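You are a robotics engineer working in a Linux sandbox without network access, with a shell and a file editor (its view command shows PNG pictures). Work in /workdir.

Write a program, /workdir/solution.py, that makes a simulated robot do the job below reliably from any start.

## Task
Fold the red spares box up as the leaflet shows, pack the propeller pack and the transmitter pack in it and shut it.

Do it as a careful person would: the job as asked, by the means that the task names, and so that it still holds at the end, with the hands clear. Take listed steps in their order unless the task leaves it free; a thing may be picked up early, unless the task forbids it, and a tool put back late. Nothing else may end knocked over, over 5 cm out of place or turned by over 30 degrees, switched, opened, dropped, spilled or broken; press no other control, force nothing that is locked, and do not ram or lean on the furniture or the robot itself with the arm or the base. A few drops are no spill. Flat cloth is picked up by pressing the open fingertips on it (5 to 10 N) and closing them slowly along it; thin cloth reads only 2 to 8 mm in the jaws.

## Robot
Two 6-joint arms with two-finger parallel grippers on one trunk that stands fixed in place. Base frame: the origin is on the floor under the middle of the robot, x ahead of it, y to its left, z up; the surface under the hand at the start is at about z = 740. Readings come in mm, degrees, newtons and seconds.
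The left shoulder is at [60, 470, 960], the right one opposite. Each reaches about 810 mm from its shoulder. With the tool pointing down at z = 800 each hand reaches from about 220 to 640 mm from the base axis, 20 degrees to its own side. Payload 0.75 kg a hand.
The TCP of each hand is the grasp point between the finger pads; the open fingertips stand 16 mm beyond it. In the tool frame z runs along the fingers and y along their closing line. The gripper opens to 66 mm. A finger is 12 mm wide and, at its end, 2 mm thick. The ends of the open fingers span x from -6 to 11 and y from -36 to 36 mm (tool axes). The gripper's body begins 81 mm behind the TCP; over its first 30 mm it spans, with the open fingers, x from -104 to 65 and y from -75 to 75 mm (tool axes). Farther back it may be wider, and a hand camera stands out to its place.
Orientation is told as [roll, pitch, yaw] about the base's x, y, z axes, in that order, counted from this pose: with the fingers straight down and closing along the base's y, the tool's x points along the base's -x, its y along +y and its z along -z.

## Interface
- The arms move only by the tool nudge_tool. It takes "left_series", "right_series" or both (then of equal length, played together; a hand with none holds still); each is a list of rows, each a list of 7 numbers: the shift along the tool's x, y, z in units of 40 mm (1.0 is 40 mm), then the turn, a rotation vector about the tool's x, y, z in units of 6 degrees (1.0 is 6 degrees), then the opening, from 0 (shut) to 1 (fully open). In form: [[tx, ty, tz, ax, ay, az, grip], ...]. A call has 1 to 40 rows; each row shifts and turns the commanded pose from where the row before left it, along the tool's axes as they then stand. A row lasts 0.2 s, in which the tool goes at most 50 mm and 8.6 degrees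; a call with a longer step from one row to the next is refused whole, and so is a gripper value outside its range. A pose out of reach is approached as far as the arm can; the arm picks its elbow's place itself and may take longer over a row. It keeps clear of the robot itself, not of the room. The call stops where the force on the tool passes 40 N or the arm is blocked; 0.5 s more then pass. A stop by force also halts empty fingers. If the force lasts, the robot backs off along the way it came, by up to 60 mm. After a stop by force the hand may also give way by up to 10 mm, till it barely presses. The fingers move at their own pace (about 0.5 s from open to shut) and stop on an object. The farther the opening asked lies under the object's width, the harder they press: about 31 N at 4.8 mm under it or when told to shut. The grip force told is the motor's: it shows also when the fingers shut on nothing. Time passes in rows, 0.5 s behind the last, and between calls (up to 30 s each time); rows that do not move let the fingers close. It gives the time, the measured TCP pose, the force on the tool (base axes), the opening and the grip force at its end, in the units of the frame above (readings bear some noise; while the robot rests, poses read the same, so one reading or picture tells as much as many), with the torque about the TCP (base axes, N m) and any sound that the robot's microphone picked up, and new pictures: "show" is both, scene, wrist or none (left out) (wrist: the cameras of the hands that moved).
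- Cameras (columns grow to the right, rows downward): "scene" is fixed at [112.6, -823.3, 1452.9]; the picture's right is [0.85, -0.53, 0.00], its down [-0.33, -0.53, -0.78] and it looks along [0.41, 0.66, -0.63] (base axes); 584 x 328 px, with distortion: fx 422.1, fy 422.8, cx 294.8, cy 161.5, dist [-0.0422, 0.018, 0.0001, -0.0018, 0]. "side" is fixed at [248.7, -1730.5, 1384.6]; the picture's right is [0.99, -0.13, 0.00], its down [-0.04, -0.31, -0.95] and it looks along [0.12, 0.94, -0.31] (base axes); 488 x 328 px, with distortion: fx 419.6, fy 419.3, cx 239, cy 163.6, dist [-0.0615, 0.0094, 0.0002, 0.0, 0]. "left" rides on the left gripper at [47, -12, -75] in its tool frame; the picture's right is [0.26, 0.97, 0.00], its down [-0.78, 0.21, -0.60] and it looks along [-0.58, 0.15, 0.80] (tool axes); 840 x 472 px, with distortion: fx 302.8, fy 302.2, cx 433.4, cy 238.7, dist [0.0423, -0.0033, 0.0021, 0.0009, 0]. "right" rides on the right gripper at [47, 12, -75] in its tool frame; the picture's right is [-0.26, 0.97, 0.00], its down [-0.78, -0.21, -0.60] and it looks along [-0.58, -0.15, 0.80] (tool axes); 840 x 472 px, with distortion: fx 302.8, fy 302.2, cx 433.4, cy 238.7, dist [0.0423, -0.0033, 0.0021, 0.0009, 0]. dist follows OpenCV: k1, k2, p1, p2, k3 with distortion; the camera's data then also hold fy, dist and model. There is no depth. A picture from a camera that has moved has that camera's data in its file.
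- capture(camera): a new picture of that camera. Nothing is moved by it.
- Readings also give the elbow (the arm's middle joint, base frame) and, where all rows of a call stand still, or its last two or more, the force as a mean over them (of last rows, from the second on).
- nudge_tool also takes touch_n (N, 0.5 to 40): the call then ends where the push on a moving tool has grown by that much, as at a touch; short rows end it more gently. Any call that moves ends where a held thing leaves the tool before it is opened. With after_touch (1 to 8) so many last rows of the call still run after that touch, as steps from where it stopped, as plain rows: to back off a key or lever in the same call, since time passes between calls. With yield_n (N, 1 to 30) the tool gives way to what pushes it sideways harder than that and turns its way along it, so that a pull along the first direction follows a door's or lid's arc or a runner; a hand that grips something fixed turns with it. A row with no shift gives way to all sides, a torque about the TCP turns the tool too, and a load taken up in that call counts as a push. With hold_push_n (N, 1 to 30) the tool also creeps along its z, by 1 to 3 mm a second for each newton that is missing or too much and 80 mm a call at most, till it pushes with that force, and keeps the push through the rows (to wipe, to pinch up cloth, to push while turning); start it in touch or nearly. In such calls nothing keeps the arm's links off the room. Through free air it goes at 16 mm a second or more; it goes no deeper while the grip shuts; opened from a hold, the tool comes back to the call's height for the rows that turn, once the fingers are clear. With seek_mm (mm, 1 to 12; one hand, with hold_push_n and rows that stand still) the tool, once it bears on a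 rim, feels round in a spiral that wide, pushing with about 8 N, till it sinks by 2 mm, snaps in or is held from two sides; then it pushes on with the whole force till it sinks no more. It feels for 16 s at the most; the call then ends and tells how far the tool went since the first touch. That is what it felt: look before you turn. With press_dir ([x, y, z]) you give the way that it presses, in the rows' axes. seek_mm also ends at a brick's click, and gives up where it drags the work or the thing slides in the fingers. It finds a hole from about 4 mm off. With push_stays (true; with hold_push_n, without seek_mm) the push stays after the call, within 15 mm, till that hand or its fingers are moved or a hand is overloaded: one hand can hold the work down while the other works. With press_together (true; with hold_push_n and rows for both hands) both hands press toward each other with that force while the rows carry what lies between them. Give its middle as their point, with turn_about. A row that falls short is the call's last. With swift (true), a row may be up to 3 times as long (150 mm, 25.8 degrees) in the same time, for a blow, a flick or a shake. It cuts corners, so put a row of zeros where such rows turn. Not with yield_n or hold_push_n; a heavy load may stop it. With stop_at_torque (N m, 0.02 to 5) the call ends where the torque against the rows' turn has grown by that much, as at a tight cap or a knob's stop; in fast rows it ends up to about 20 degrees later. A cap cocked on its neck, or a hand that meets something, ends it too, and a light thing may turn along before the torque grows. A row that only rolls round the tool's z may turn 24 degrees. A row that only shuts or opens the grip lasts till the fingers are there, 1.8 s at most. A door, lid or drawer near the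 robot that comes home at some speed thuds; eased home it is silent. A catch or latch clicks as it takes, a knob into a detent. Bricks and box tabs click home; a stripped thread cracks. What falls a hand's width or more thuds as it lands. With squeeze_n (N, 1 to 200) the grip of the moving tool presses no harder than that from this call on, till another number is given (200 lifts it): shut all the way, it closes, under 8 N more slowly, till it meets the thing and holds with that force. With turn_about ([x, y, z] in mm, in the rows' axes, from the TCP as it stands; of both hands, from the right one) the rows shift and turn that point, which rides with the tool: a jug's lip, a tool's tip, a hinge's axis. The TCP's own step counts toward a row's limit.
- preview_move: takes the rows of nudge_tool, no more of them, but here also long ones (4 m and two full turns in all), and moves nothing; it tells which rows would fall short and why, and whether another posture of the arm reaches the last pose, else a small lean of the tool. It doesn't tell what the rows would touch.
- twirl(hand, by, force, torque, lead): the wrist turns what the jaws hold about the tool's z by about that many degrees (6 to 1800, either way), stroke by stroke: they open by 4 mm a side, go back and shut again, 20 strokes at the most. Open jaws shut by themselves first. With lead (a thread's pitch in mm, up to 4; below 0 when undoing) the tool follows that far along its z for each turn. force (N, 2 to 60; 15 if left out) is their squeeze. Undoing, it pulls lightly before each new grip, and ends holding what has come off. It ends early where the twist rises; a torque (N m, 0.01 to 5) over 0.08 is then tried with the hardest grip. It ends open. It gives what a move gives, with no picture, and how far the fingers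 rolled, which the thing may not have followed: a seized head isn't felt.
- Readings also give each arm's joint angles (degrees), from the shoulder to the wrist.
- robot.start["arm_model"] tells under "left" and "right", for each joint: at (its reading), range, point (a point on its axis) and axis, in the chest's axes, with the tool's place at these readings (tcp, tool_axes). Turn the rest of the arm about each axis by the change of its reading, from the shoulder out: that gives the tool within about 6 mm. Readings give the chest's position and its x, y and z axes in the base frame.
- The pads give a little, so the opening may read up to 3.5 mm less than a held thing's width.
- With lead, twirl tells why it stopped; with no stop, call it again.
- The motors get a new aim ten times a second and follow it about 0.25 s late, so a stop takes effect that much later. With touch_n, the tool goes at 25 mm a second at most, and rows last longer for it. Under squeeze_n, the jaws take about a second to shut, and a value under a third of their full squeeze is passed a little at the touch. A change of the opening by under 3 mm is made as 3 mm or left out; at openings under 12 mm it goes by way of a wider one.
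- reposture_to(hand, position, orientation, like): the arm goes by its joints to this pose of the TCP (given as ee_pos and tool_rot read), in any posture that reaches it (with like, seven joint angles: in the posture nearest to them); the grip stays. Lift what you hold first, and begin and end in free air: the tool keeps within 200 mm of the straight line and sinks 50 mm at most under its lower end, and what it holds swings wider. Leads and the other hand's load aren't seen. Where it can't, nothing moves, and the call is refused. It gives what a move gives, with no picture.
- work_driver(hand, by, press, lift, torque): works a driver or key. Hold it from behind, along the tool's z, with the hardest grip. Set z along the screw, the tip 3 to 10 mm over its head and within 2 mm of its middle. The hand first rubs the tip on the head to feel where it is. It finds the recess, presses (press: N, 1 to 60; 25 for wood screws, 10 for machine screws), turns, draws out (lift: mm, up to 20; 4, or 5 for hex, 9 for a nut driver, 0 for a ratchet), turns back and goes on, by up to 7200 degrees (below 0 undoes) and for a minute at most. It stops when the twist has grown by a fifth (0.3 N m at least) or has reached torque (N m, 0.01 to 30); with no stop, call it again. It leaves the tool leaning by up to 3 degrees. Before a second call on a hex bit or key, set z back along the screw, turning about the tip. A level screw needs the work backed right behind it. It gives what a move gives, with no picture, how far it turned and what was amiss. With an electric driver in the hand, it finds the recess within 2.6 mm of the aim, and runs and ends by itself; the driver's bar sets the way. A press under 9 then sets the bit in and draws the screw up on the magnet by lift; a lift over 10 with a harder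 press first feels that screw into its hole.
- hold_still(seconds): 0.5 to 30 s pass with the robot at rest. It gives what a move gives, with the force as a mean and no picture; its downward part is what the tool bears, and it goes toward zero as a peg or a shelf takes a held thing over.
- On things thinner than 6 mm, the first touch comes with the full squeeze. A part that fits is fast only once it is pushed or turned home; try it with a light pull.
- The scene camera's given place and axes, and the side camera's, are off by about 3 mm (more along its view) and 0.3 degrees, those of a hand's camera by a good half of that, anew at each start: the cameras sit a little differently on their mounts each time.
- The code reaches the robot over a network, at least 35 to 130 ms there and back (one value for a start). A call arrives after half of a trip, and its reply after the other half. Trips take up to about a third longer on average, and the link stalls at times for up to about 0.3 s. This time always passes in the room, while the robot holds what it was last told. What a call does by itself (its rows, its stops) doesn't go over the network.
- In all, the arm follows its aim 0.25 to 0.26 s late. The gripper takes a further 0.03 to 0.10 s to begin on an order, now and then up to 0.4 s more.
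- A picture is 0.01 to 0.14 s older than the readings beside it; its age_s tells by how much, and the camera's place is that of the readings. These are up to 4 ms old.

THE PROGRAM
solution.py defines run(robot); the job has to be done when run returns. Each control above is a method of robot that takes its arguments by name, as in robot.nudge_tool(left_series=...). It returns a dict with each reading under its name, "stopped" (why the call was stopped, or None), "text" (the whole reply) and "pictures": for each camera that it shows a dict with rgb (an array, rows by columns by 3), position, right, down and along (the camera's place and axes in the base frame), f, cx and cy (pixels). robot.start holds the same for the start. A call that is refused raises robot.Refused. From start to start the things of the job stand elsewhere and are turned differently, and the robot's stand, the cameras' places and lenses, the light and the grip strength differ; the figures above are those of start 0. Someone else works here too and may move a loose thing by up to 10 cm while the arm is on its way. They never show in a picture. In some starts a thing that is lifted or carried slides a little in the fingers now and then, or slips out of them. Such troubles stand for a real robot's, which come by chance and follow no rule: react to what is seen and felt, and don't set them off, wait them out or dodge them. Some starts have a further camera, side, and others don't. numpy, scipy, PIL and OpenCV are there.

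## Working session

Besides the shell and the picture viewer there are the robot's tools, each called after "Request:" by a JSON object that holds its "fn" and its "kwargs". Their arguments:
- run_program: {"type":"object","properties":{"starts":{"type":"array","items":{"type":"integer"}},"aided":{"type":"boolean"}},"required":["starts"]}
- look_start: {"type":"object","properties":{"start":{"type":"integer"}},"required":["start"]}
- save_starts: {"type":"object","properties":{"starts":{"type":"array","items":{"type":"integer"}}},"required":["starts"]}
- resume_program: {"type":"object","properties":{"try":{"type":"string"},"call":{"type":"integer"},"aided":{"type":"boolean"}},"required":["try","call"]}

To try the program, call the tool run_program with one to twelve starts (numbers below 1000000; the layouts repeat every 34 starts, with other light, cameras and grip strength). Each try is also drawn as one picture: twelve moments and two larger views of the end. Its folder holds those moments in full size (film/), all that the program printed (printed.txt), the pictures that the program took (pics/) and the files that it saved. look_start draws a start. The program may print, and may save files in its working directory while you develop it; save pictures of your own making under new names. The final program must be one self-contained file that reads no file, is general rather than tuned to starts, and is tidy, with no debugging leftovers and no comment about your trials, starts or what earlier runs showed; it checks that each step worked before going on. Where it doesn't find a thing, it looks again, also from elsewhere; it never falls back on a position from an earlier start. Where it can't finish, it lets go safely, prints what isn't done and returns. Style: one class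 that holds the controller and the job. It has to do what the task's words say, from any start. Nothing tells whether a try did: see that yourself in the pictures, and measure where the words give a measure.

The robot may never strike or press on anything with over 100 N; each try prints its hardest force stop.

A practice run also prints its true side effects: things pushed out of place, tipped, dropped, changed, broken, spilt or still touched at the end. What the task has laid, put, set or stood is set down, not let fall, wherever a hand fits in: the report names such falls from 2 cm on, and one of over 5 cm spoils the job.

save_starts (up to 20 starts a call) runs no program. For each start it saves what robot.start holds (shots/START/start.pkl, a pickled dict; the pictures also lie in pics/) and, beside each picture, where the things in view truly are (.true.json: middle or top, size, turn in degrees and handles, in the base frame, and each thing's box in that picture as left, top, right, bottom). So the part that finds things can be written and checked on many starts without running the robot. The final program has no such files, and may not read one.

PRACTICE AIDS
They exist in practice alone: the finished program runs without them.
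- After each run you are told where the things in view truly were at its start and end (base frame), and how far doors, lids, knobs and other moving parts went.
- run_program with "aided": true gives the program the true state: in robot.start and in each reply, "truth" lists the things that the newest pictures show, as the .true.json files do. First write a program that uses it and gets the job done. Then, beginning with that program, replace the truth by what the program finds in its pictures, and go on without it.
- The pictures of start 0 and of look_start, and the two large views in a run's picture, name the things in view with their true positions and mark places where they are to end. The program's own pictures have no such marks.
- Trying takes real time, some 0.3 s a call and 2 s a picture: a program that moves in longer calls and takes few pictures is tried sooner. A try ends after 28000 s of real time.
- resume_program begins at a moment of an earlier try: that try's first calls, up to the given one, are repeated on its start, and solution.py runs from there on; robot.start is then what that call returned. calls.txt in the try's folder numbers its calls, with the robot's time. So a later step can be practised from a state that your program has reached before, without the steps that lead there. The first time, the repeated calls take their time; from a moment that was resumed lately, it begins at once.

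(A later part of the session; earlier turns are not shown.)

```bash
cd /workdir; ls; wc -l src/*; cat b.sh; cat src/a_head.py src/b_arms.py
```

```text
__pycache__
b.sh
dev
l.sh
m.py
o.sh
pics
runs
shots
solution.py
src
src_055
start0
view
  395 src/a_head.py
  175 src/b_arms.py
  194 src/c_see.py
   85 src/d_carry.py
  249 src/e_folds.py
  109 src/f_lid.py
  112 src/g_packs.py
   62 src/h_job.py
 1381 total
#!/bin/bash
# b.sh [script.py]: builds solution.py; with a script, the dev harness is appended
cd /workdir; cat src/[a-z]_*.py > solution.py; cp solution.py dev/prog.py
if [ -n "$1" ]; then cat dev/tail.py >> solution.py; cp solution.py dev/progdev.py; cat $1 >> solution.py; fi
python3 -m py_compile solution.py
"""Folds the red spares box as its leaflet shows, packs both packs in it and shuts it.

Lengths are in mm, angles in degrees, forces in N. The box's frame has its origin under the middle of the base,
Y toward the lid and Z up. The box is worked with its lid to the right, so X points toward the robot ("near"),
the left hand works at the front wall and the right hand at the lid.
"""
from functools import partial
from itertools import product
from types import SimpleNamespace

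import cv2
import numpy as np
from numpy.lib.stride_tricks import sliding_window_view
from scipy.ndimage import gaussian_filter1d, map_coordinates
from scipy.optimize import least_squares
from scipy.spatial import ConvexHull
from scipy.spatial.transform import Rotation

LEFT, RIGHT = HANDS = ('left', 'right')
SIGN = {LEFT: -1, RIGHT: 1}
TABLE = 740.0
UP = np.array([0.0, 0.0, 1.0])
STILL = np.zeros(3)
DOWN_POSE = np.diag([-1.0, 1.0, -1.0])
TIP = np.array([2.3, 0.0, 16.8])                      # middle of the fingertips, tool frame
STAND = np.array([(1, 0, 0, -190), (0, 0, 1, -835.0)])  # planes that bound the robot's stand
OPEN = 66.0
REACH = 570.0                                         # comfortable distance from shoulder to wrist
PLAY = np.array([.13, .45, .39, .16, .22, .18])       # joint friction over stiffness, degrees
PLAY_LOADED = np.array([0, .08, 0, 0, 0, 0])          # its growth per N m of gravity load
SAG = np.array([0, .175, .085, .5, .6, .5])           # degrees per N m of gravity load
STIFF = np.array([250, 265, 230, 60, 60, 30.0])       # joint stiffness, N m per radian
CALIBRATION_POSTURES = [                              # x, y and z from the blank's middle; facing, lean and tilt
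    (0, 130, 170, 90, 15, 0), (-50, 20, 190, 0, 5, -10), (0, 0, 130, 0, 42, 0), (60, 60, 150, 160, 15, 8),
    (0, 110, 130, 90, 30, 0), (0, -60, 150, -80, 35, 0), (70, 40, 130, 10, 15, 20), (-30, 80, 110, 45, 5, -8)]

CARD = 2.8                                            # thickness of the card
LOCKED_FRONT = {'front wall': 90, 'wall top': 79, 'inner wall': 100,
                'far side': 90, 'near side': 90, 'far front ear': 90, 'near front ear': 90}
PACKS = {'propeller pack': (134, 40), 'transmitter pack': (70, 50)}
PACK_HEIGHT = 18.0
BACKGROUND, INNER_FACE, OUTER_FACE, CUT_EDGE = range(4)
COLOURS = np.array([[90, 90], [225, 82], [150, 35], [110, 75.0]])     # their red, and mean of green and blue


class Setback(Exception):
    """A step did not go as planned."""


# ---- geometry ----

def vec(*values):
    return np.array(values, float)


def unit(v):
    return v / np.linalg.norm(v)


def cos(degrees):
    return np.cos(np.radians(degrees))


def sin(degrees):
    return np.sin(np.radians(degrees))


def wrap(degrees, period=360):
    return (degrees + period / 2) % period - period / 2


def ramp(value, start, end):
    return float(np.clip((value - start) / (end - start), 0, 1))


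def turn(vector):
    """Rotation matrix of a rotation vector."""
    return cv2.Rodrigues(np.radians(np.asarray(vector, float)))[0]


def turn_of(matrix):
    return np.degrees(Rotation.from_matrix(matrix).as_rotvec())


def about(axis, degrees):
    return turn(np.eye(3)[axis] * degrees)


def placed(points, place):
    """Plane points after a turn by place[2] and a shift by place[:2]."""
    return np.asarray(points, float) @ about(2, place[2])[:2, :2].T + place[:2]


def rectangle(size):
    return np.array([(1, 1), (-1, 1), (-1, -1), (1, -1)]) * np.array(size) / 2


def between(a, b, t):
    """The waypoint a share t of the way from a to b."""
    mixed = {key: a[key] + (b[key] - a[key]) * t for key in ('tip', 'at', 'gap', 'push')}
    return dict(mixed, R=a['R'] @ turn(turn_of(a['R'].T @ b['R']) * t))


def tool_axes(facing, lean=0.0, tilt=0.0, frame=np.eye(3)):
    """The hand's camera looks toward `facing` (from the frame's X); the fingers lean toward Y and tilt toward X."""
    return frame @ about(1, -tilt) @ about(0, lean) @ about(2, facing) @ DOWN_POSE


def finger(R, toward, gap):
    """The inner edge of the tip of the finger on the side `toward`, in the tool frame."""
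    return TIP + vec(0, np.sign(R[:, 1] @ toward) * gap / 2, 0)


# ---- the arms' kinematics ----

def shoulder(hand):
    return vec(60, -470 * SIGN[hand], 960)


def forward(hand, q):
    """Tool position, tool axes, joint axes and points on them, for six joint angles."""
    s, base = SIGN[hand], shoulder(hand)
    a = about(2, s * q[0])
    b = a @ about(1, q[1])
    c = b @ about(1, q[2] - 90)
    d = c @ about(0, s * q[3])
    e = d @ about(1, q[4])
    f = e @ about(0, s * q[5])
    elbow = base + b @ [60, 0, 300]
    wrist = elbow + c @ [300, 0, 0]
    axes = np.array([s * UP, a[:, 1], a[:, 1], s * c[:, 0], d[:, 1], s * e[:, 0]])
    return wrist + 199.8 * f[:, 0], f @ about(1, 90), axes, np.array([base, base, elbow, wrist, wrist, wrist])


def inverse(hand, p, R):
    """Joint angles (elbow up, wrist unflipped) for a tool pose; beyond reach the arm is stretched toward it."""
    s, w = SIGN[hand], p - 199.8 * R[:, 2] - shoulder(hand)
    upper, flat = np.hypot(60, 300), np.hypot(w[0], w[1])
    span = min(np.hypot(flat, w[2]), 603)
    rise = np.arctan2(w[2], flat) + np.arccos((upper ** 2 + span ** 2 - 300 ** 2) / (2 * upper * span))
    fore = np.degrees(np.arctan2(w[2] - upper * np.sin(rise), flat - upper * np.cos(rise)))
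    q0 = np.degrees(np.arctan2(w[1], w[0]))
    q1 = 90 - np.degrees(rise + np.arctan2(60, 300))
    m = (about(2, q0) @ about(1, -fore)).T @ R @ about(1, -90)
    q3, q4, q5 = np.degrees([np.arctan2(m[1, 0], -m[2, 0]), np.arccos(np.clip(m[0, 0], -1, 1)),
                             np.arctan2(m[0, 1], m[0, 2])])
    return vec(s * q0, q1, 90 - q1 - fore, s * q3, q4, s * q5)


def shortfall(hand, tip, R):
    """The level shift that brings a pose of the fingertips within comfortable reach."""
    w = tip - R @ (TIP + 199.8 * UP) - shoulder(hand)
    excess = np.hypot(w[0], w[1]) - np.sqrt(REACH ** 2 - w[2] ** 2)
    return -unit(vec(w[0], w[1], 0)) * max(excess, 0)


def hand_solids(gap):
    """Generous convex hulls of the fingers and of the gripper's body, in the tool frame."""
    sections = [(-5, 9.5, -2, 4, 19), (-25, 24, 1, 27, -33), (-30, 30, 1, 31, -50), (-30, 30, 1, 31, -70)]
    parts = [[(x, s * (gap / 2 + y), z) for x0, x1, y0, y1, z in sections for x in (x0, x1) for y in (y0, y1)]
             for s in (1, -1)]
    for x0, x1, y1, z0, z1 in (-35, 30, 80, -68, -105), (-108, 68, 32, -62, -132), (-45, 45, 45, -100, -260):
        parts.append([(x, y, z) for x in (x0, x1) for y in (-y1, y1) for z in (z0, z1)])
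    return [ConvexHull(part).equations for part in parts]


# ---- the blank as a tree of hinged panels ----

def make_panels():
    """Each panel with its parent, its crease (a point and the direction away from it) and its flat outline."""
    def mirrored(*half):
        return [*half, *[(-x, y) for x, y in half[::-1]]]

    plan = {'base': (None, (0, 0), (0, 0), mirrored((86.5, -81.5), (86.5, 81.5))),
            'front wall': ('base', (0, -81.5), (0, -1), mirrored((87.5, -132.5), (87.5, -81.5))),
            'wall top': ('front wall', (0, -132.5), (0, -1), mirrored((83, -139.4), (83, -132.5))),
            'inner wall': ('wall top', (0, -139.4), (0, -1), mirrored((80.5, -187.5), (83, -139.4))),
            'back wall': ('base', (0, 81.5), (0, 1), mirrored((87.5, 81.5), (87.5, 132.5))),
            'lid': ('back wall', (0, 132.5), (0, 1), mirrored((82, 132.5), (82, 285.6))),
            'flap': ('lid', (0, 285.6), (0, 1), mirrored((78, 285.6), (65, 329.5)))}
    ear = np.array([(89, 78.2), (136, 78.2), (136, 118), (126, 137.3), (89, 137.3)])
    wing = np.array([(82, 139), (96, 146), (107, 156), (125.5, 184), (125.5, 263), (82, 279)])
    for where, s in ('near', 1), ('far', -1):
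        side = where + ' side'
        plan[side] = 'base', (86.5 * s, 0), (s, 0), rectangle((51.2, 156.4)) + (112.1 * s, 0)
        plan[where + ' front ear'] = side, (0, -78.2), (0, -1), ear * (s, -1)
        plan[where + ' back ear'] = side, (0, 78.2), (0, 1), ear * (s, 1)
        plan[where + ' wing'] = 'lid', (82 * s, 0), (s, 0), wing * (s, 1)
        plan[where + ' tab'] = 'inner wall', (0, 0), (0, 0), rectangle((31, 2.8)) + (48 * s, -188.9)
    panels = {name: SimpleNamespace(parent=parent, hinge=vec(*hinge, CARD / 2), out=vec(*out, 0),
                                    outline=np.array(outline, float)) for name, (parent, hinge, out, outline) in plan.items()}
    for name, panel in panels.items():
        panel.planes, panel.shades = [(0, 0, 1, -CARD), (0, 0, -1, 0)], [INNER_FACE, OUTER_FACE]
        panel.points, panel.tangents = [], []
        for a, b in zip(panel.outline, np.roll(panel.outline, -1, axis=0)):
            along, length = unit(b - a), np.linalg.norm(b - a)
            normal = vec(along[1], -along[0])
            normal *= np.sign(normal @ (a - panel.outline.mean(axis=0)))
            creases = [p for p in panels.values() if (p is panel or p.parent == name) and p.out.any()
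                       and np.abs((np.array([a, b]) - p.hinge[:2]) @ p.out[:2]).max() < .1]
            panel.planes.append((*normal, 0, -normal @ a))
            panel.shades.append(OUTER_FACE if creases else CUT_EDGE)
            if all(p is panel for p in creases):
                count = max(int(length / 6), 1)
                panel.points += [(*(a + (b - a) * (k + .5) / count), CARD / 2) for k in range(count)]
                panel.tangents += [(*along, 0)] * count
        panel.planes, panel.shades = np.array(panel.planes), np.array(panel.shades)
        panel.points, panel.tangents = np.reshape(panel.points, (-1, 3)), np.reshape(panel.tangents, (-1, 3))
    return panels


PANELS = make_panels()
CREASES = [name for name, panel in PANELS.items() if panel.out.any()]
OWNERS = np.array([name for name, panel in PANELS.items() for _ in panel.points])


def panel_frames(place, angles):
    """Rotation and shift that take each panel from the flat plan to where it is."""
    frames = {None: (about(2, place[2]), vec(place[0], place[1], TABLE))}
    for name, panel in PANELS.items():
        R, t = frames[panel.parent]
        Q = turn(vec(panel.out[1], -panel.out[0], 0) * angles.get(name, 0))
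        frames[name] = R @ Q, t + R @ (panel.hinge - Q @ panel.hinge)
    return frames


def edge_points(frames, slid=0.0):
    """Points along all edges of the box, optionally slid along their edge."""
    return np.vstack([(p.points + slid * p.tangents) @ frames[name][0].T + frames[name][1] for name, p in PANELS.items()])


def footprint(place, angles):
    """The panels' outlines seen from straight above."""
    frames = panel_frames(place, angles)
    return [(p.outline @ frames[name][0][:, :2].T + frames[name][1])[:, :2] for name, p in PANELS.items()]


# ---- pictures ----

def pierce(planes, origin, rays):
    """How far along each ray it enters a convex solid (infinity for a miss), and through which plane."""
    slope = rays @ planes[:, :3].T
    with np.errstate(divide='ignore', invalid='ignore'):
        depth = -(planes[:, :3] @ origin + planes[:, 3]) / slope
    entries = np.where(slope < 0, depth, -np.inf)
    entry, leaving = entries.max(axis=1), np.where(slope > 0, depth, np.inf).min(axis=1)
    return np.where((entry > 0) & (entry < leaving), entry, np.inf), entries.argmax(axis=1)


def rays_of(view, pixels):
    return np.column_stack([(pixels - view.centre) / view.focal, np.ones(len(pixels))]) @ view.R.T


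def pixels_of(view, points, error=np.zeros(6)):
    """Where points show, and their depth; `error` shifts and turns the camera."""
    seen = (points - view.p - error[:3]) @ (turn(error[3:]) @ view.R)
    depth = np.maximum(seen[..., 2], 1.0)
    return seen[..., :2] / depth[..., None] * view.focal + view.centre, depth


def draw_box(view, frames, pixels):
    """The shade and the depth that the box would show at these pixels."""
    rays = rays_of(view, pixels)
    shades, nearest = np.full(len(rays), BACKGROUND), np.full(len(rays), np.inf)
    for name, panel in PANELS.items():
        R, t = frames[name]
        depth, plane = pierce(panel.planes, (view.p - t) @ R, rays @ R)
        shades = np.where(depth < nearest, panel.shades[plane], shades)
        nearest = np.minimum(depth, nearest)
    return shades, nearest


def sample(image, pixels):
    return map_coordinates(image, [pixels[..., 1], pixels[..., 0]], order=1)


def match_edges(view, frames, reach):
    """Slides the expected look of each visible edge point across the picture, by up to `reach` pixels.

    Gives the points' numbers, the edges' normals, where each fits best and whether it fits there at all.
    """
    points = edge_points(frames)
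    pixels, depth = pixels_of(view, points)
    along = pixels_of(view, edge_points(frames, 1.0))[0] - pixels
    foreshortened = np.linalg.norm(along, axis=1) * depth / view.focal[0] < .35
    ids = np.flatnonzero((depth > 40) & ~foreshortened & (sample(view.clear, pixels) > 9))
    ids = ids[draw_box(view, frames, pixels[ids])[1] > depth[ids] - 6]
    pixels, along = pixels[ids], along[ids] / np.linalg.norm(along[ids], axis=1, keepdims=True)
    normals = along[:, ::-1] * (1, -1)
    across = pixels[:, None] + np.arange(-7, 7.1, .5)[:, None] * normals[:, None]
    colours = COLOURS[draw_box(view, frames, across.reshape(-1, 2))[0]].reshape(*across.shape)
    colours = gaussian_filter1d(colours, 2.0, axis=1, mode='nearest')
    expected = colours[..., 1] / colours[..., 0]
    telling = np.ptp(expected[:, 7:-7], axis=1) > .17
    ids, pixels, along, normals, expected = (a[telling] for a in (ids, pixels, along, normals, expected))
    across = pixels[:, None] + np.arange(-7 - reach, 7.1 + reach, .5)[:, None] * normals[:, None]
    found = np.mean([sample(view.pale, across + k * along[:, None]) for k in (-4, -2, 0, 2, 4)], axis=0)
    hidden = sliding_window_view(sample(view.clear, across), expected.shape[1], axis=1).min(axis=2) < .5
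    difference = sliding_window_view(found, expected.shape[1], axis=1) - expected[:, None]
    shifts = np.arange(-reach, reach + .1, .5)
    misfit = (difference.var(axis=2) + .15 * difference.mean(axis=2) ** 2) / expected.var(axis=1)[:, None]
    misfit += .15 * (shifts / reach) ** 2 + 9 * hidden
    best, rows = misfit[:, 1:-1].argmin(axis=1) + 1, np.arange(len(ids))
    before, least, after = (misfit[rows, best + k] for k in (-1, 0, 1))
< truncated 13 characters >hifts[best] + np.clip(.25 * (before - after) / np.maximum(before - 2 * least + after, 1e-6), -.5, .5)
    return ids, normals, pixels + shift[:, None] * normals, least < .7


def fit_box(views, place, angles, spread, camera_spread, reaches):
    """Adjusts the box's place, its creases and each view's camera until the box's edges lie on the pictures'.

    `spread` tells how uncertain x, y, heading and each crease are. The views' cameras are corrected in place.
    """
    first = np.concatenate([place, [angles[name] for name in CREASES], np.zeros(6 * len(views))])
    spread = np.concatenate([spread, *[np.repeat(camera_spread, 3)] * len(views)])
    state, free, own = first.copy(), np.flatnonzero(spread), 3 + len(CREASES)

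    def frames_of(x):
        return panel_frames(x[:3], dict(zip(CREASES, x[3:])))

    for reach in reaches:
        matches = [match_edges(view, frames_of(state), reach) for view in views]

        def offsets(change):
            points, errors = edge_points(frames_of(state + change)), change[own:].reshape(-1, 6)
            return np.concatenate([((pixels_of(view, points[ids], error)[0] - targets) * normals).sum(axis=1)
                                   for view, error, (ids, normals, targets, _) in zip(views, errors, matches)])

        good, step = np.concatenate([match[3] for match in matches]), np.zeros(len(state))
        residual = offsets(step)
        slopes = np.column_stack([(offsets(.01 * row) - residual) / .01 for row in np.eye(len(state))[free]])
        for scale in np.geomspace(reach / 2, max(reach / 8, .8), 8):
            weights = good / (1 + ((residual + slopes @ step[free]) / scale) ** 2) ** 2 / 4
            certainty = (slopes.T * weights) @ slopes + np.diag(spread[free] ** -2.0)
            step[free] = -np.linalg.solve(certainty, slopes.T @ (weights * residual) + (state - first)[free] / spread[free] ** 2)
        agree = good & (np.abs(offsets(step)) < 1.8)
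        state += step
        for view, error in zip(views, step[own:].reshape(-1, 6)):
            view.p, view.R = view.p + error[:3], turn(error[3:]) @ view.R
    return SimpleNamespace(place=state[:3], angles=dict(zip(CREASES, state[3:])), agree=agree, certainty=certainty)


def likeliest_angle(views, place, angles, name, candidates):
    """The angle of one crease with which the box looks most like the pictures."""
    moved = [name] + [child for child, panel in PANELS.items() if panel.parent == name]
    poses = [panel_frames(place, {**angles, name: angle}) for angle in candidates]
    swept = np.vstack([edge_points(frames)[np.isin(OWNERS, moved)] for frames in poses])
    misfit = .15 * np.abs(candidates - angles[name])
    for view in views:
        region = np.zeros(view.pale.shape, np.uint8)
        cv2.fillConvexPoly(region, cv2.convexHull(np.clip(pixels_of(view, swept)[0], -3000, 3000).astype(np.int32)), 1)
        rows, columns = np.nonzero(cv2.dilate(region, np.ones((9, 9))) & (view.clear > 1))
        pixels = np.column_stack([columns, rows])[::max(len(rows) // 5000, 1) | 1].astype(float)
        found = sample(view.pale, pixels)
        for k, frames in enumerate(poses):
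            colours = COLOURS[draw_box(view, frames, pixels)[0]]
            misfit[k] += np.minimum((colours[:, 1] / colours[:, 0] - found) ** 2, .12).sum() * len(rows) / max(len(found), 1)
    return candidates[misfit.argmin()]


def from_above(views, layer, corner, cells, cell, height):
    """The mean of one layer of the views on a level grid (rows along y, columns along x), and where it was seen."""
    x, y = np.meshgrid(corner[0] + cell * np.arange(cells[0]), corner[1] + cell * np.arange(cells[1]))
    total, count = np.zeros(x.shape, np.float32), np.zeros(x.shape, np.float32)
    for view in views:
        pixels = pixels_of(view, np.dstack([x, y, np.full(x.shape, TABLE + height)]))[0]
        pixels = np.clip(pixels, -9, 9999).astype(np.float32)
        seen = cv2.remap(view.clear, pixels, None, cv2.INTER_NEAREST) > 0
        total += seen * cv2.remap(getattr(view, layer), pixels, None, cv2.INTER_LINEAR)
        count += seen
    return total / np.maximum(count, 1), count > 0


def register(views, layer, outlines, height, centre, reach, headings, cell, margin):
    """Searches for a shape that shows in a layer while a margin round it doesn't: its score (1 at best) and place."""
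    radius = int((max(np.linalg.norm(o, axis=1).max() for o in outlines) + margin) / cell) + 1
    half = np.ceil(np.broadcast_to(reach, 2) / cell).astype(int)
    corner = centre - (half + radius) * cell
    share, seen = from_above(views, layer, corner, 2 * (half + radius) + 1, cell, height)
    evidence = (2 * share - 1) * seen
    x, y = np.meshgrid(*[np.linspace(-1, 1, 2 * n + 1) for n in half])
    best = -np.inf, None
    for heading in headings:
        shape = np.zeros((2 * radius + 1,) * 2, np.uint8)
        for outline in outlines:
            cv2.fillPoly(shape, [np.round((placed(outline, vec(0, 0, heading)) / cell + radius) * 16).astype(np.int32)], 1, shift=4)
        rim = cv2.dilate(shape, np.ones((2 * int(margin / cell) + 1,) * 2)) - shape
        scores = cv2.matchTemplate(evidence, np.float32(shape / shape.sum() - rim / rim.sum()) / 2, cv2.TM_CCORR)
        scores -= .01 * (x ** 2 + y ** 2)
        row, column = np.unravel_index(scores.argmax(), scores.shape)
        if scores[row, column] > best[0]:
            best = scores[row, column], vec(*(centre + (vec(column, row) - half) * cell), heading)
    return best


class BoxPacker:
    """Controls both arms, keeps track of the box and the packs, and does the job."""

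    def __init__(self, robot):
        self.robot = robot
        self.arms = {hand: SimpleNamespace(trim=STILL, level=STILL, at=TIP) for hand in HANDS}
        self.errors = {hand: np.zeros(12) for hand in HANDS}    # joint offsets, then the camera's shift and turn
        self.place, self.angles = vec(400, -100, 180), dict.fromkeys(CREASES, 0.0)
        self.station = self.place                               # where the box was last carried to
        self.doubt = None                                       # covariance of errors and place while calibrating
        self.packs, self.obstacles, self.heard = {}, np.zeros((0, 2)), ''
        self.read(robot.start)
        for hand, arm in self.arms.items():
            self.anchor(hand)
            arm.grip = arm.gap

    # ---- arms ----

    def call(self, control, **arguments):
        try:
            self.read(getattr(self.robot, control)(**arguments))
        except self.robot.Refused as refusal:
            raise Setback(f'{control} was refused: {refusal}')
        return self.reply

    def read(self, reply):
        self.reply = reply
        self.heard += str(reply.get('heard', ''))
        for hand, arm in self.arms.items():
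            if hand + '_ee_pos' in reply:
                axes = Rotation.from_euler('xyz', reply[hand + '_tool_rot'], degrees=True).as_matrix() @ DOWN_POSE
                arm.read = np.array(reply[hand + '_ee_pos'], float), axes
                arm.q = inverse(hand, *arm.read)
                arm.gap, arm.force = reply[hand + '_finger_gap'], np.array(reply[hand + '_contact_force'], float)

    def anchor(self, hand):
        """Takes the pose as read for the commanded one, as it is at the start and after a stop."""
        arm = self.arms[hand]
        arm.command, arm.aim, arm.push, arm.way = arm.read, arm.q.copy(), STILL, np.zeros(6)

    def pose(self, hand, q=None):
        """Where the tool truly is when the joints read q (as they do now, if left out)."""
        p, R = forward(hand, (self.arms[hand].q if q is None else q) + self.errors[hand][:6])[:2]
        return p + self.arms[hand].level, R

    def readings_for(self, hand, tip, R, at=TIP):
        """What the joints read when the tool's point `at` truly is at `tip`."""
        return inverse(hand, tip - R @ at - self.arms[hand].level, R) - self.errors[hand][:6]

    def tip(self, hand):
        p, R = self.pose(hand)
        return p + R @ self.arms[hand].at

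    def goal(self, hand):
        """The waypoint that the hand was last sent to."""
        arm = self.arms[hand]
        p, R = self.pose(hand, arm.aim)
        return dict(tip=p + R @ arm.at, R=R, at=arm.at, gap=arm.grip, push=arm.push)

    def command_for(self, hand, q, way, push, at):
        """The pose to command so that the soft, sticky joints come to rest at q and exert `push`."""
        p, R, axes, points = forward(hand, q)
        torque = np.einsum('ij,ij->i', axes, np.cross(p + R @ at - points, push)) / 1000
        links = [(1, .8, (points[1] + points[2]) / 2), (2, .77, .45 * points[2] + .55 * points[3]),
                 (5, .97, points[3] + 98 * R[:, 2] - 9 * R[:, 0])]
        load = sum(np.einsum('ij,ij->i', axes, np.cross(centre - points, -9.81e-3 * mass * UP)) * (np.arange(6) <= last)
                   for last, mass, centre in links)
        play = PLAY + PLAY_LOADED * np.abs(load)
        p, R = forward(hand, q - SAG * load + way * play + np.degrees(torque / STIFF))[:2]
        return p + self.arms[hand].trim, R

    def aim(self, hand, goal, moving=True):
        """Makes a waypoint the hand's aim and gives the pose to command for it."""
        arm = self.arms[hand]
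        q = self.readings_for(hand, goal['tip'], goal['R'], goal['at'])
        weight = np.clip(np.abs(q - arm.aim) / .04, 0, 1)
        arm.way = arm.way * (1 - weight) + weight * np.sign(q - arm.aim)
        arm.aim, arm.grip, arm.push, arm.at = q, goal['gap'], goal['push'], goal['at']
        return self.command_for(hand, q, arm.way * moving, arm.push, arm.at)

    def add_rows(self, rows, commands):
        """Appends the rows that take each hand to its new commanded pose."""
        steps = {hand: (p - self.arms[hand].command[0], turn_of(self.arms[hand].command[1].T @ R))
                 for hand, (p, R) in commands.items()}
        count = 1 + int(max(max(np.linalg.norm(shift) / 48, np.linalg.norm(twist) / 8.3) for shift, twist in steps.values()))
        for hand, (shift, twist) in steps.items():
            arm = self.arms[hand]
            for k in range(count):
                R = arm.command[1] @ turn(twist * k / count)
                rows[hand].append([*(R.T @ shift / count / 40).tolist(), *(twist / count / 6).tolist(),
                                   float(np.clip(arm.grip / OPEN, 0, 1))])
            arm.command = commands[hand]

    def play(self, rows, **options):
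        for k in range(0, max(map(len, rows.values())), 40):
            stopped = self.call('nudge_tool', **{hand + '_series': rows[hand][k:k + 40] for hand in rows}, **options)['stopped']
            if stopped:
                for hand in HANDS:
                    self.anchor(hand)
                raise Setback(stopped)

    def move(self, plans, step=25.0, twist=5.0, rest=True, free=False, **options):
        """Takes each hand through its list of waypoints, by at most `step` and `twist` a row.

        A waypoint sets any of: tip (where the tool's point `at` is to be), R (tool axes), gap (opening) and
        push (the force to exert). With `free` the move ends in free air, and its error trims the sag model.
        """
        now, rows = {hand: self.goal(hand) for hand in plans}, {hand: [] for hand in plans}
        for k in range(max(map(len, plans.values()))):
            then = {hand: {**now[hand], **(plan[k] if k < len(plan) else {})} for hand, plan in plans.items()}
            count = max(max(1, np.linalg.norm(b['tip'] - a['tip']) / step, np.linalg.norm(b['push'] - a['push']) / 4,
                            np.linalg.norm(turn_of(a['R'].T @ b['R'])) / twist) for a, b in zip(now.values(), then.values()))
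            for t in np.linspace(0, 1, int(np.ceil(count)) + 1)[1:]:
                self.add_rows(rows, {hand: self.aim(hand, between(now[hand], then[hand], t)) for hand in plans})
            now = then
        for moving in (True, True, False) if rest else ():
            self.add_rows(rows, {hand: self.aim(hand, now[hand], moving) for hand in plans})
        self.play(rows, **options)
        for hand in plans if free else ():
            self.arms[hand].trim = self.arms[hand].trim + np.clip(.4 * (now[hand]['tip'] - self.tip(hand)), -1.5, 1.5)

    def go(self, hand, *waypoints, **options):
        self.move({hand: list(waypoints)}, **options)

    def travel(self, hand, tip, R, gap=OPEN, squeeze=200):
        """Moves through free air, turning the wrist the way round that its last joint allows."""
        start, end = self.goal(hand), dict(tip=tip + shortfall(hand, tip, R), R=R, at=TIP, gap=gap, push=STILL)
        first, last = self.arms[hand].aim, self.readings_for(hand, end['tip'], R)
        self.go(hand, *[dict(between(start, end, t), R=self.pose(hand, first + (last - first) * t)[1]) for t in (1 / 3, 2 / 3)],
                end, step=40, twist=8, squeeze_n=squeeze)
        if np.abs(self.arms[hand].q - last).max() > 5:
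            self.jump(hand, end['tip'], R)

    def approach(self, hand, height, tip, R, at=TIP, gap=OPEN):
        """Brings a hand to a waypoint in free air, from a height above it."""
        self.travel(hand, tip + R @ (TIP - at) + height * UP, R, gap)
        self.go(hand, dict(tip=tip, at=at), free=True)

    def jump(self, hand, tip, R):
        """Goes to a pose in free air by the joints, which also makes the commanded pose known exactly."""
        arm, q = self.arms[hand], self.readings_for(hand, tip, R)
        p, Q = self.command_for(hand, q, 0, STILL, TIP)
        self.call('reposture_to', hand=hand, position=p.tolist(), like=[*q[:2].tolist(), 0.0, *q[2:].tolist()],
                  orientation=Rotation.from_matrix(Q @ DOWN_POSE).as_euler('xyz', degrees=True).tolist())
        arm.command, arm.aim, arm.push, arm.way, arm.at = (p, Q), q, STILL, np.zeros(6), TIP

    def set_gap(self, hand, gap, rows=4, **options):
        """Works the fingers alone."""
        self.arms[hand].grip = gap
        self.play({hand: [[0.0] * 6 + [gap / OPEN]] * rows}, **options)

    def rise(self, *hands, height=110):
        """Takes the push off and lifts the fingertips straight up to a height over the table."""
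        tips = {hand: self.goal(hand)['tip'] for hand in hands}
        self.move({hand: [dict(push=STILL), dict(tip=vec(*tip[:2], max(tip[2], TABLE + height)))] for hand, tip in tips.items()})

    def stand_by(self, hand):
        """Takes a hand out of the way, to its own side."""
        self.rise(hand)
        self.travel(hand, vec(350, -SIGN[hand] * 400, TABLE + 220), tool_axes(90 * SIGN[hand], 10 * SIGN[hand]))

    # ---- the box's frame ----

    def axes(self):
        return about(2, self.place[2])

    def world(self, *point):
        return vec(*self.place[:2], TABLE) + self.axes() @ vec(*point)

    def local(self, point):
        return (point - self.world(0, 0, 0)) @ self.axes()

    def attitude(self, facing, lean=0.0, tilt=0.0):
        return tool_axes(facing, lean, tilt, self.axes())
```

```bash
cd /workdir; cat src/c_see.py
```

```text
    # ---- seeing ----

    def camera(self, view, errors):
        """Where a view's camera was, given the errors of its arm."""
        p, R = forward(view.hand, view.q + errors[:6])[:2]
        return p + R @ (view.mount[0] + errors[6:9]), R @ turn(errors[9:]) @ view.mount[1]

    def settle(self, views):
        """Puts the views' cameras where the present calibration has them."""
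        for view in views:
            view.p, view.R = self.camera(view, self.errors[view.hand])

    def snapshot(self, hand):
        """A picture of a hand's camera, free of distortion, with its pose and its layers.

        Layers: pale (1 for grey, low for red), red, bright (white or blue like a pack), white, and clear
        (the distance in pixels to the nearest one that the robot hides).
        """
        picture, arm = self.call('capture', camera=hand)['pictures'][hand], self.arms[hand]
        p, R = arm.read
        view = SimpleNamespace(hand=hand, q=arm.q.copy(), focal=vec(picture['f'], picture['fy']),
                               centre=vec(picture['cx'], picture['cy']),
                               mount=((picture['position'] - p) @ R, R.T @ np.column_stack([picture[k] for k in ('right', 'down', 'along')])))
        self.settle([view])
        height, width = picture['rgb'].shape[:2]
        lens = np.array([[view.focal[0], 0, view.centre[0]], [0, view.focal[1], view.centre[1]], [0, 0, 1]])
        maps = cv2.initUndistortRectifyMap(lens, np.asarray(picture['dist'], float), None, lens, (width, height), cv2.CV_32FC1)
        rgb = cv2.GaussianBlur(cv2.remap(np.float32(picture['rgb']), *maps, cv2.INTER_LINEAR), (0, 0), .6)

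        rows, columns = np.mgrid[2:height:4, 2:width:4]
        rays, covered = rays_of(view, np.column_stack([columns.ravel(), rows.ravel()])), {}
        for other in HANDS:
            p, R = self.pose(other)
            solids = hand_solids(self.arms[other].gap)[:2 if other == hand else None]
            hit = np.any([np.isfinite(pierce(solid, (view.p - p) @ R, rays @ R)[0]) for solid in solids], axis=0)
            if other != hand:
                hit |= np.isfinite(pierce(STAND, view.p, rays)[0])
            covered[other == hand] = cv2.resize(np.uint8(hit).reshape(rows.shape), (width, height)) > 0
        framed = (np.abs(maps[0] - width / 2) < width / 2 - 3) & (np.abs(maps[1] - height / 2) < height / 2 - 3)
        framed[[0, -1]] = framed[:, [0, -1]] = False
        least, most = rgb.min(axis=2), rgb.max(axis=2)
        grey = rgb[framed & ~covered[True] & (least > .72 * most) & (most > 45) & (most < 165)]
        table = np.median(grey, axis=0) if len(grey) > 500 else vec(95, 95, 95)
        dark = cv2.morphologyEx(np.uint8(covered[True] & (most < .72 * table.max())), cv2.MORPH_CLOSE, np.ones((31, 31)))
        shown = framed & ~covered[False] & (cv2.dilate(dark, np.ones((7, 7))) == 0)
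        view.clear = cv2.distanceTransform(np.uint8(shown), cv2.DIST_L2, 3)

        red, green, blue = np.moveaxis(rgb / np.float32(table), 2, 0)
        view.pale = np.minimum((green + blue + .06) / (2 * red + .06), 1)
        view.red = np.float32((view.pale < .68) & (red > .7))
        view.white = np.float32((np.minimum(red, blue) > 1.7) & (view.pale > .82))
        view.bright = np.zeros_like(view.white)
        patches = np.uint8((view.white > 0) | (blue > 1.35) & (blue > 1.3 * red))
        cv2.drawContours(view.bright, cv2.findContours(patches, cv2.RETR_EXTERNAL, cv2.CHAIN_APPROX_SIMPLE)[0], -1, 1, cv2.FILLED)
        return view

    def view_from(self, hand, tip, R):
        self.travel(hand, tip, R)
        return self.snapshot(hand)

    def overview(self, hands, across):
        """Pictures of the work area from high above; `across` shifts the viewpoints."""
        return [self.view_from(hand, vec(370 + 1.5 * tilt, across + (190 if hand == LEFT else -290), TABLE + 320), tool_axes(0, 0, tilt))
                for hand in hands for tilt in (-22, -2, 18)]

    def spot_box(self, views, centre, reach, turns):
        """The score and the rough place of the box, from where the views show red."""
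        outlines = footprint(STILL, self.angles)
        return register(views, 'red', outlines, CARD, centre[:2], reach, self.place[2] + turns, 5, 25)

    def find_box(self, widest_turn):
        """Looks for the box all over the table, and gives the pictures."""
        self.go_home()
        for across in 0, -110, 110:
            views = self.overview(HANDS, across)
            score, place = self.spot_box(views, vec(400, -100), (250, 550), np.arange(-widest_turn, widest_turn, 4))
            if score > .3:
                self.place = place
                return views
        raise Setback('the box is nowhere to be seen')

    def learn(self, view):
        """Learns the joint offsets, the camera's seat and the place of the flat blank from one picture of it.

        Gives None if the picture tells too little, else whether it agrees with the earlier ones.
        """
        place = self.spot_box([view], self.place, 130, np.arange(-21, 22, 3))[1]
        fit = fit_box([view], place, self.angles, np.zeros(3 + len(CREASES)), (40, 5), (28, 20, 12, 6, 4, 4))
        scatter = np.linalg.inv(fit.certainty) + np.diag(np.square([.5] * 3 + [.12] * 3))
        if fit.agree.sum() < 70 or fit.agree.mean() < .75 or scatter.diagonal()[3:].max() > 9:
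            return None
        weigh, trust = (np.linalg.cholesky(np.linalg.inv(covariance)).T for covariance in (scatter, self.doubt))
        known = np.concatenate([self.errors[LEFT], self.errors[RIGHT], self.place])

        def misfit(x):
            p, R = self.camera(view, x[:12] if view.hand == LEFT else x[12:24])
            Q = about(2, place[2] - x[26])
            error = np.r_[Q @ (p - vec(*x[24:26], 0)) + vec(*place[:2], 0) - view.p, turn_of(Q @ R @ view.R.T)]
            return np.r_[weigh @ error, trust @ (x - known)]

        solution = least_squares(misfit, known)
        if solution.cost > 25:
            return False
        self.errors, self.place = {LEFT: solution.x[:12], RIGHT: solution.x[12:24]}, solution.x[24:]
        self.doubt = np.linalg.inv(solution.jac.T @ solution.jac)
        return True

    def calibrate(self, count):
        """Looks at the flat blank in some postures of the work, since the arms' readings are some degrees off.

        A closing picture from the first arm shows that the blank has not been moved meanwhile.
        """
        before, self.doubt = self.errors, np.diag(np.square(([2.5] * 6 + [1.5] * 3 + [.2] * 3) * 2 + [100] * 3))
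        for hand, other, wanted in (LEFT, RIGHT, count), (RIGHT, LEFT, count), (LEFT, RIGHT, 1):
            self.stand_by(other)
            s, verdicts = SIGN[hand], []
            for lift, (x, y, z, facing, lean, tilt) in product((0, 70), CALIBRATION_POSTURES):
                middle = self.world(0, 70, 0)
                tip = vec(max(middle[0] + x, 310), middle[1] - s * y, TABLE + z + lift)
                verdict = self.learn(self.view_from(hand, tip, tool_axes(s * facing, s * lean, tilt)))
                verdicts += [] if verdict is None else [verdict]
                if sum(verdicts) == wanted or verdicts[-2:] == [False, False]:
                    break
            if sum(verdicts) < min(wanted, 3) or verdicts[-2:] == [False, False]:
                self.errors = before
                raise Setback(f'the {hand} camera does not show the blank as expected')

    def survey(self):
        """Finds the blank, the packs and the leaflet, and calibrates both arms."""
        views = self.find_box(180)
        self.calibrate(3)
        self.settle(views)
        for name in PACKS:
            self.spot_pack(name, views)
        self.map_obstacles(views)

    def map_obstacles(self, views):
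        """Notes what is white on the far part of the table, packs aside: the foot of the leaflet's stand."""
        corner, cell = vec(470, -700), 4
        white = from_above(views, 'white', corner, (90, 260), cell, 0)[0] > .45
        rows, columns = np.nonzero(cv2.morphologyEx(np.uint8(white), cv2.MORPH_OPEN, np.ones((2, 2))))
        self.obstacles = corner + cell * np.column_stack([columns, rows])
        for name, place in self.packs.items():
            offsets = np.abs(placed(self.obstacles - place[:2], vec(0, 0, -place[2])))
            self.obstacles = self.obstacles[(offsets > np.array(PACKS[name]) / 2 + 25).any(axis=1)]

    def room(self, y, width):
        """Up to which x the table is free, within `width` of y."""
        return self.obstacles[np.abs(self.obstacles[:, 1] - y) < width, 0].min(initial=750)

    def spot_pack(self, name, views, near=None, floor=0.0):
        """Finds a pack that lies flat on a floor, anywhere or near a point; False if the views don't show it."""
        shape, top = [rectangle(PACKS[name])], floor + PACK_HEIGHT
        centre, reach = (vec(450, 0), (300, 450)) if near is None else (near, 130)
        score, place = register(views, 'bright', shape, top, centre, reach, np.arange(0, 180, 6), 3, 9)
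        score, place = register(views, 'bright', shape, top, place[:2], 8, place[2] + np.arange(-6, 7), 1, 7)
        if score > .68:
            self.packs[name] = place
        return score > .68

    def track(self, views, unsure):
        """Updates the box's place from pictures, and the creases in `unsure` within their ranges; False if none fits."""
        place, give = self.place, [6 if name in unsure else 1.2 for name in CREASES]
        for search in False, True:
            self.settle(views)
            if search:
                place = self.spot_box(views, place, 130, np.arange(-48, 49, 3))[1]
            fit = fit_box(views, place, self.angles, [12, 12, 4] + give, (.3, .05), (28, 16, 8))
            for _ in range(2):
                before = {**self.angles, **{name: fit.angles[name] for name in unsure}}
                angles = dict(before)
                for name, (low, high) in unsure.items():
                    angles[name] = likeliest_angle(views, fit.place, angles, name, np.arange(low, high + 1, 3.0))
                fit = fit_box(views, fit.place, angles, [6, 6, 2] + give, (.8, .08), (8, 4, 4))
                if all(abs(angles[name] - before[name]) < 8 for name in unsure):
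                    break
            if fit.agree.sum() >= 25 and fit.agree.mean() > .55:
                self.place = fit.place
                self.angles.update({name: float(np.clip(fit.angles[name], *unsure[name])) for name in unsure})
                return True
        return False

    def look(self, hand, unsure, *viewpoints):
        """Tracks the box with the fingers pointing at (X, Y) as (facing, lean, tilt), from farther off if need be."""
        for distance in 190, 270:
            views, frame = [], about(2, 180)
            for x, y, *attitude in viewpoints:
                R, target = tool_axes(*attitude, frame=frame), vec(*self.place[:2], TABLE) + frame @ vec(x, y, 0)
                views.append(self.view_from(hand, target - distance * R[:, 2], R))
            if self.track(views, unsure):
                return
        self.rise(*HANDS, height=200)
        self.find_box(88)
        raise Setback('the box is not where or as it should be')
```

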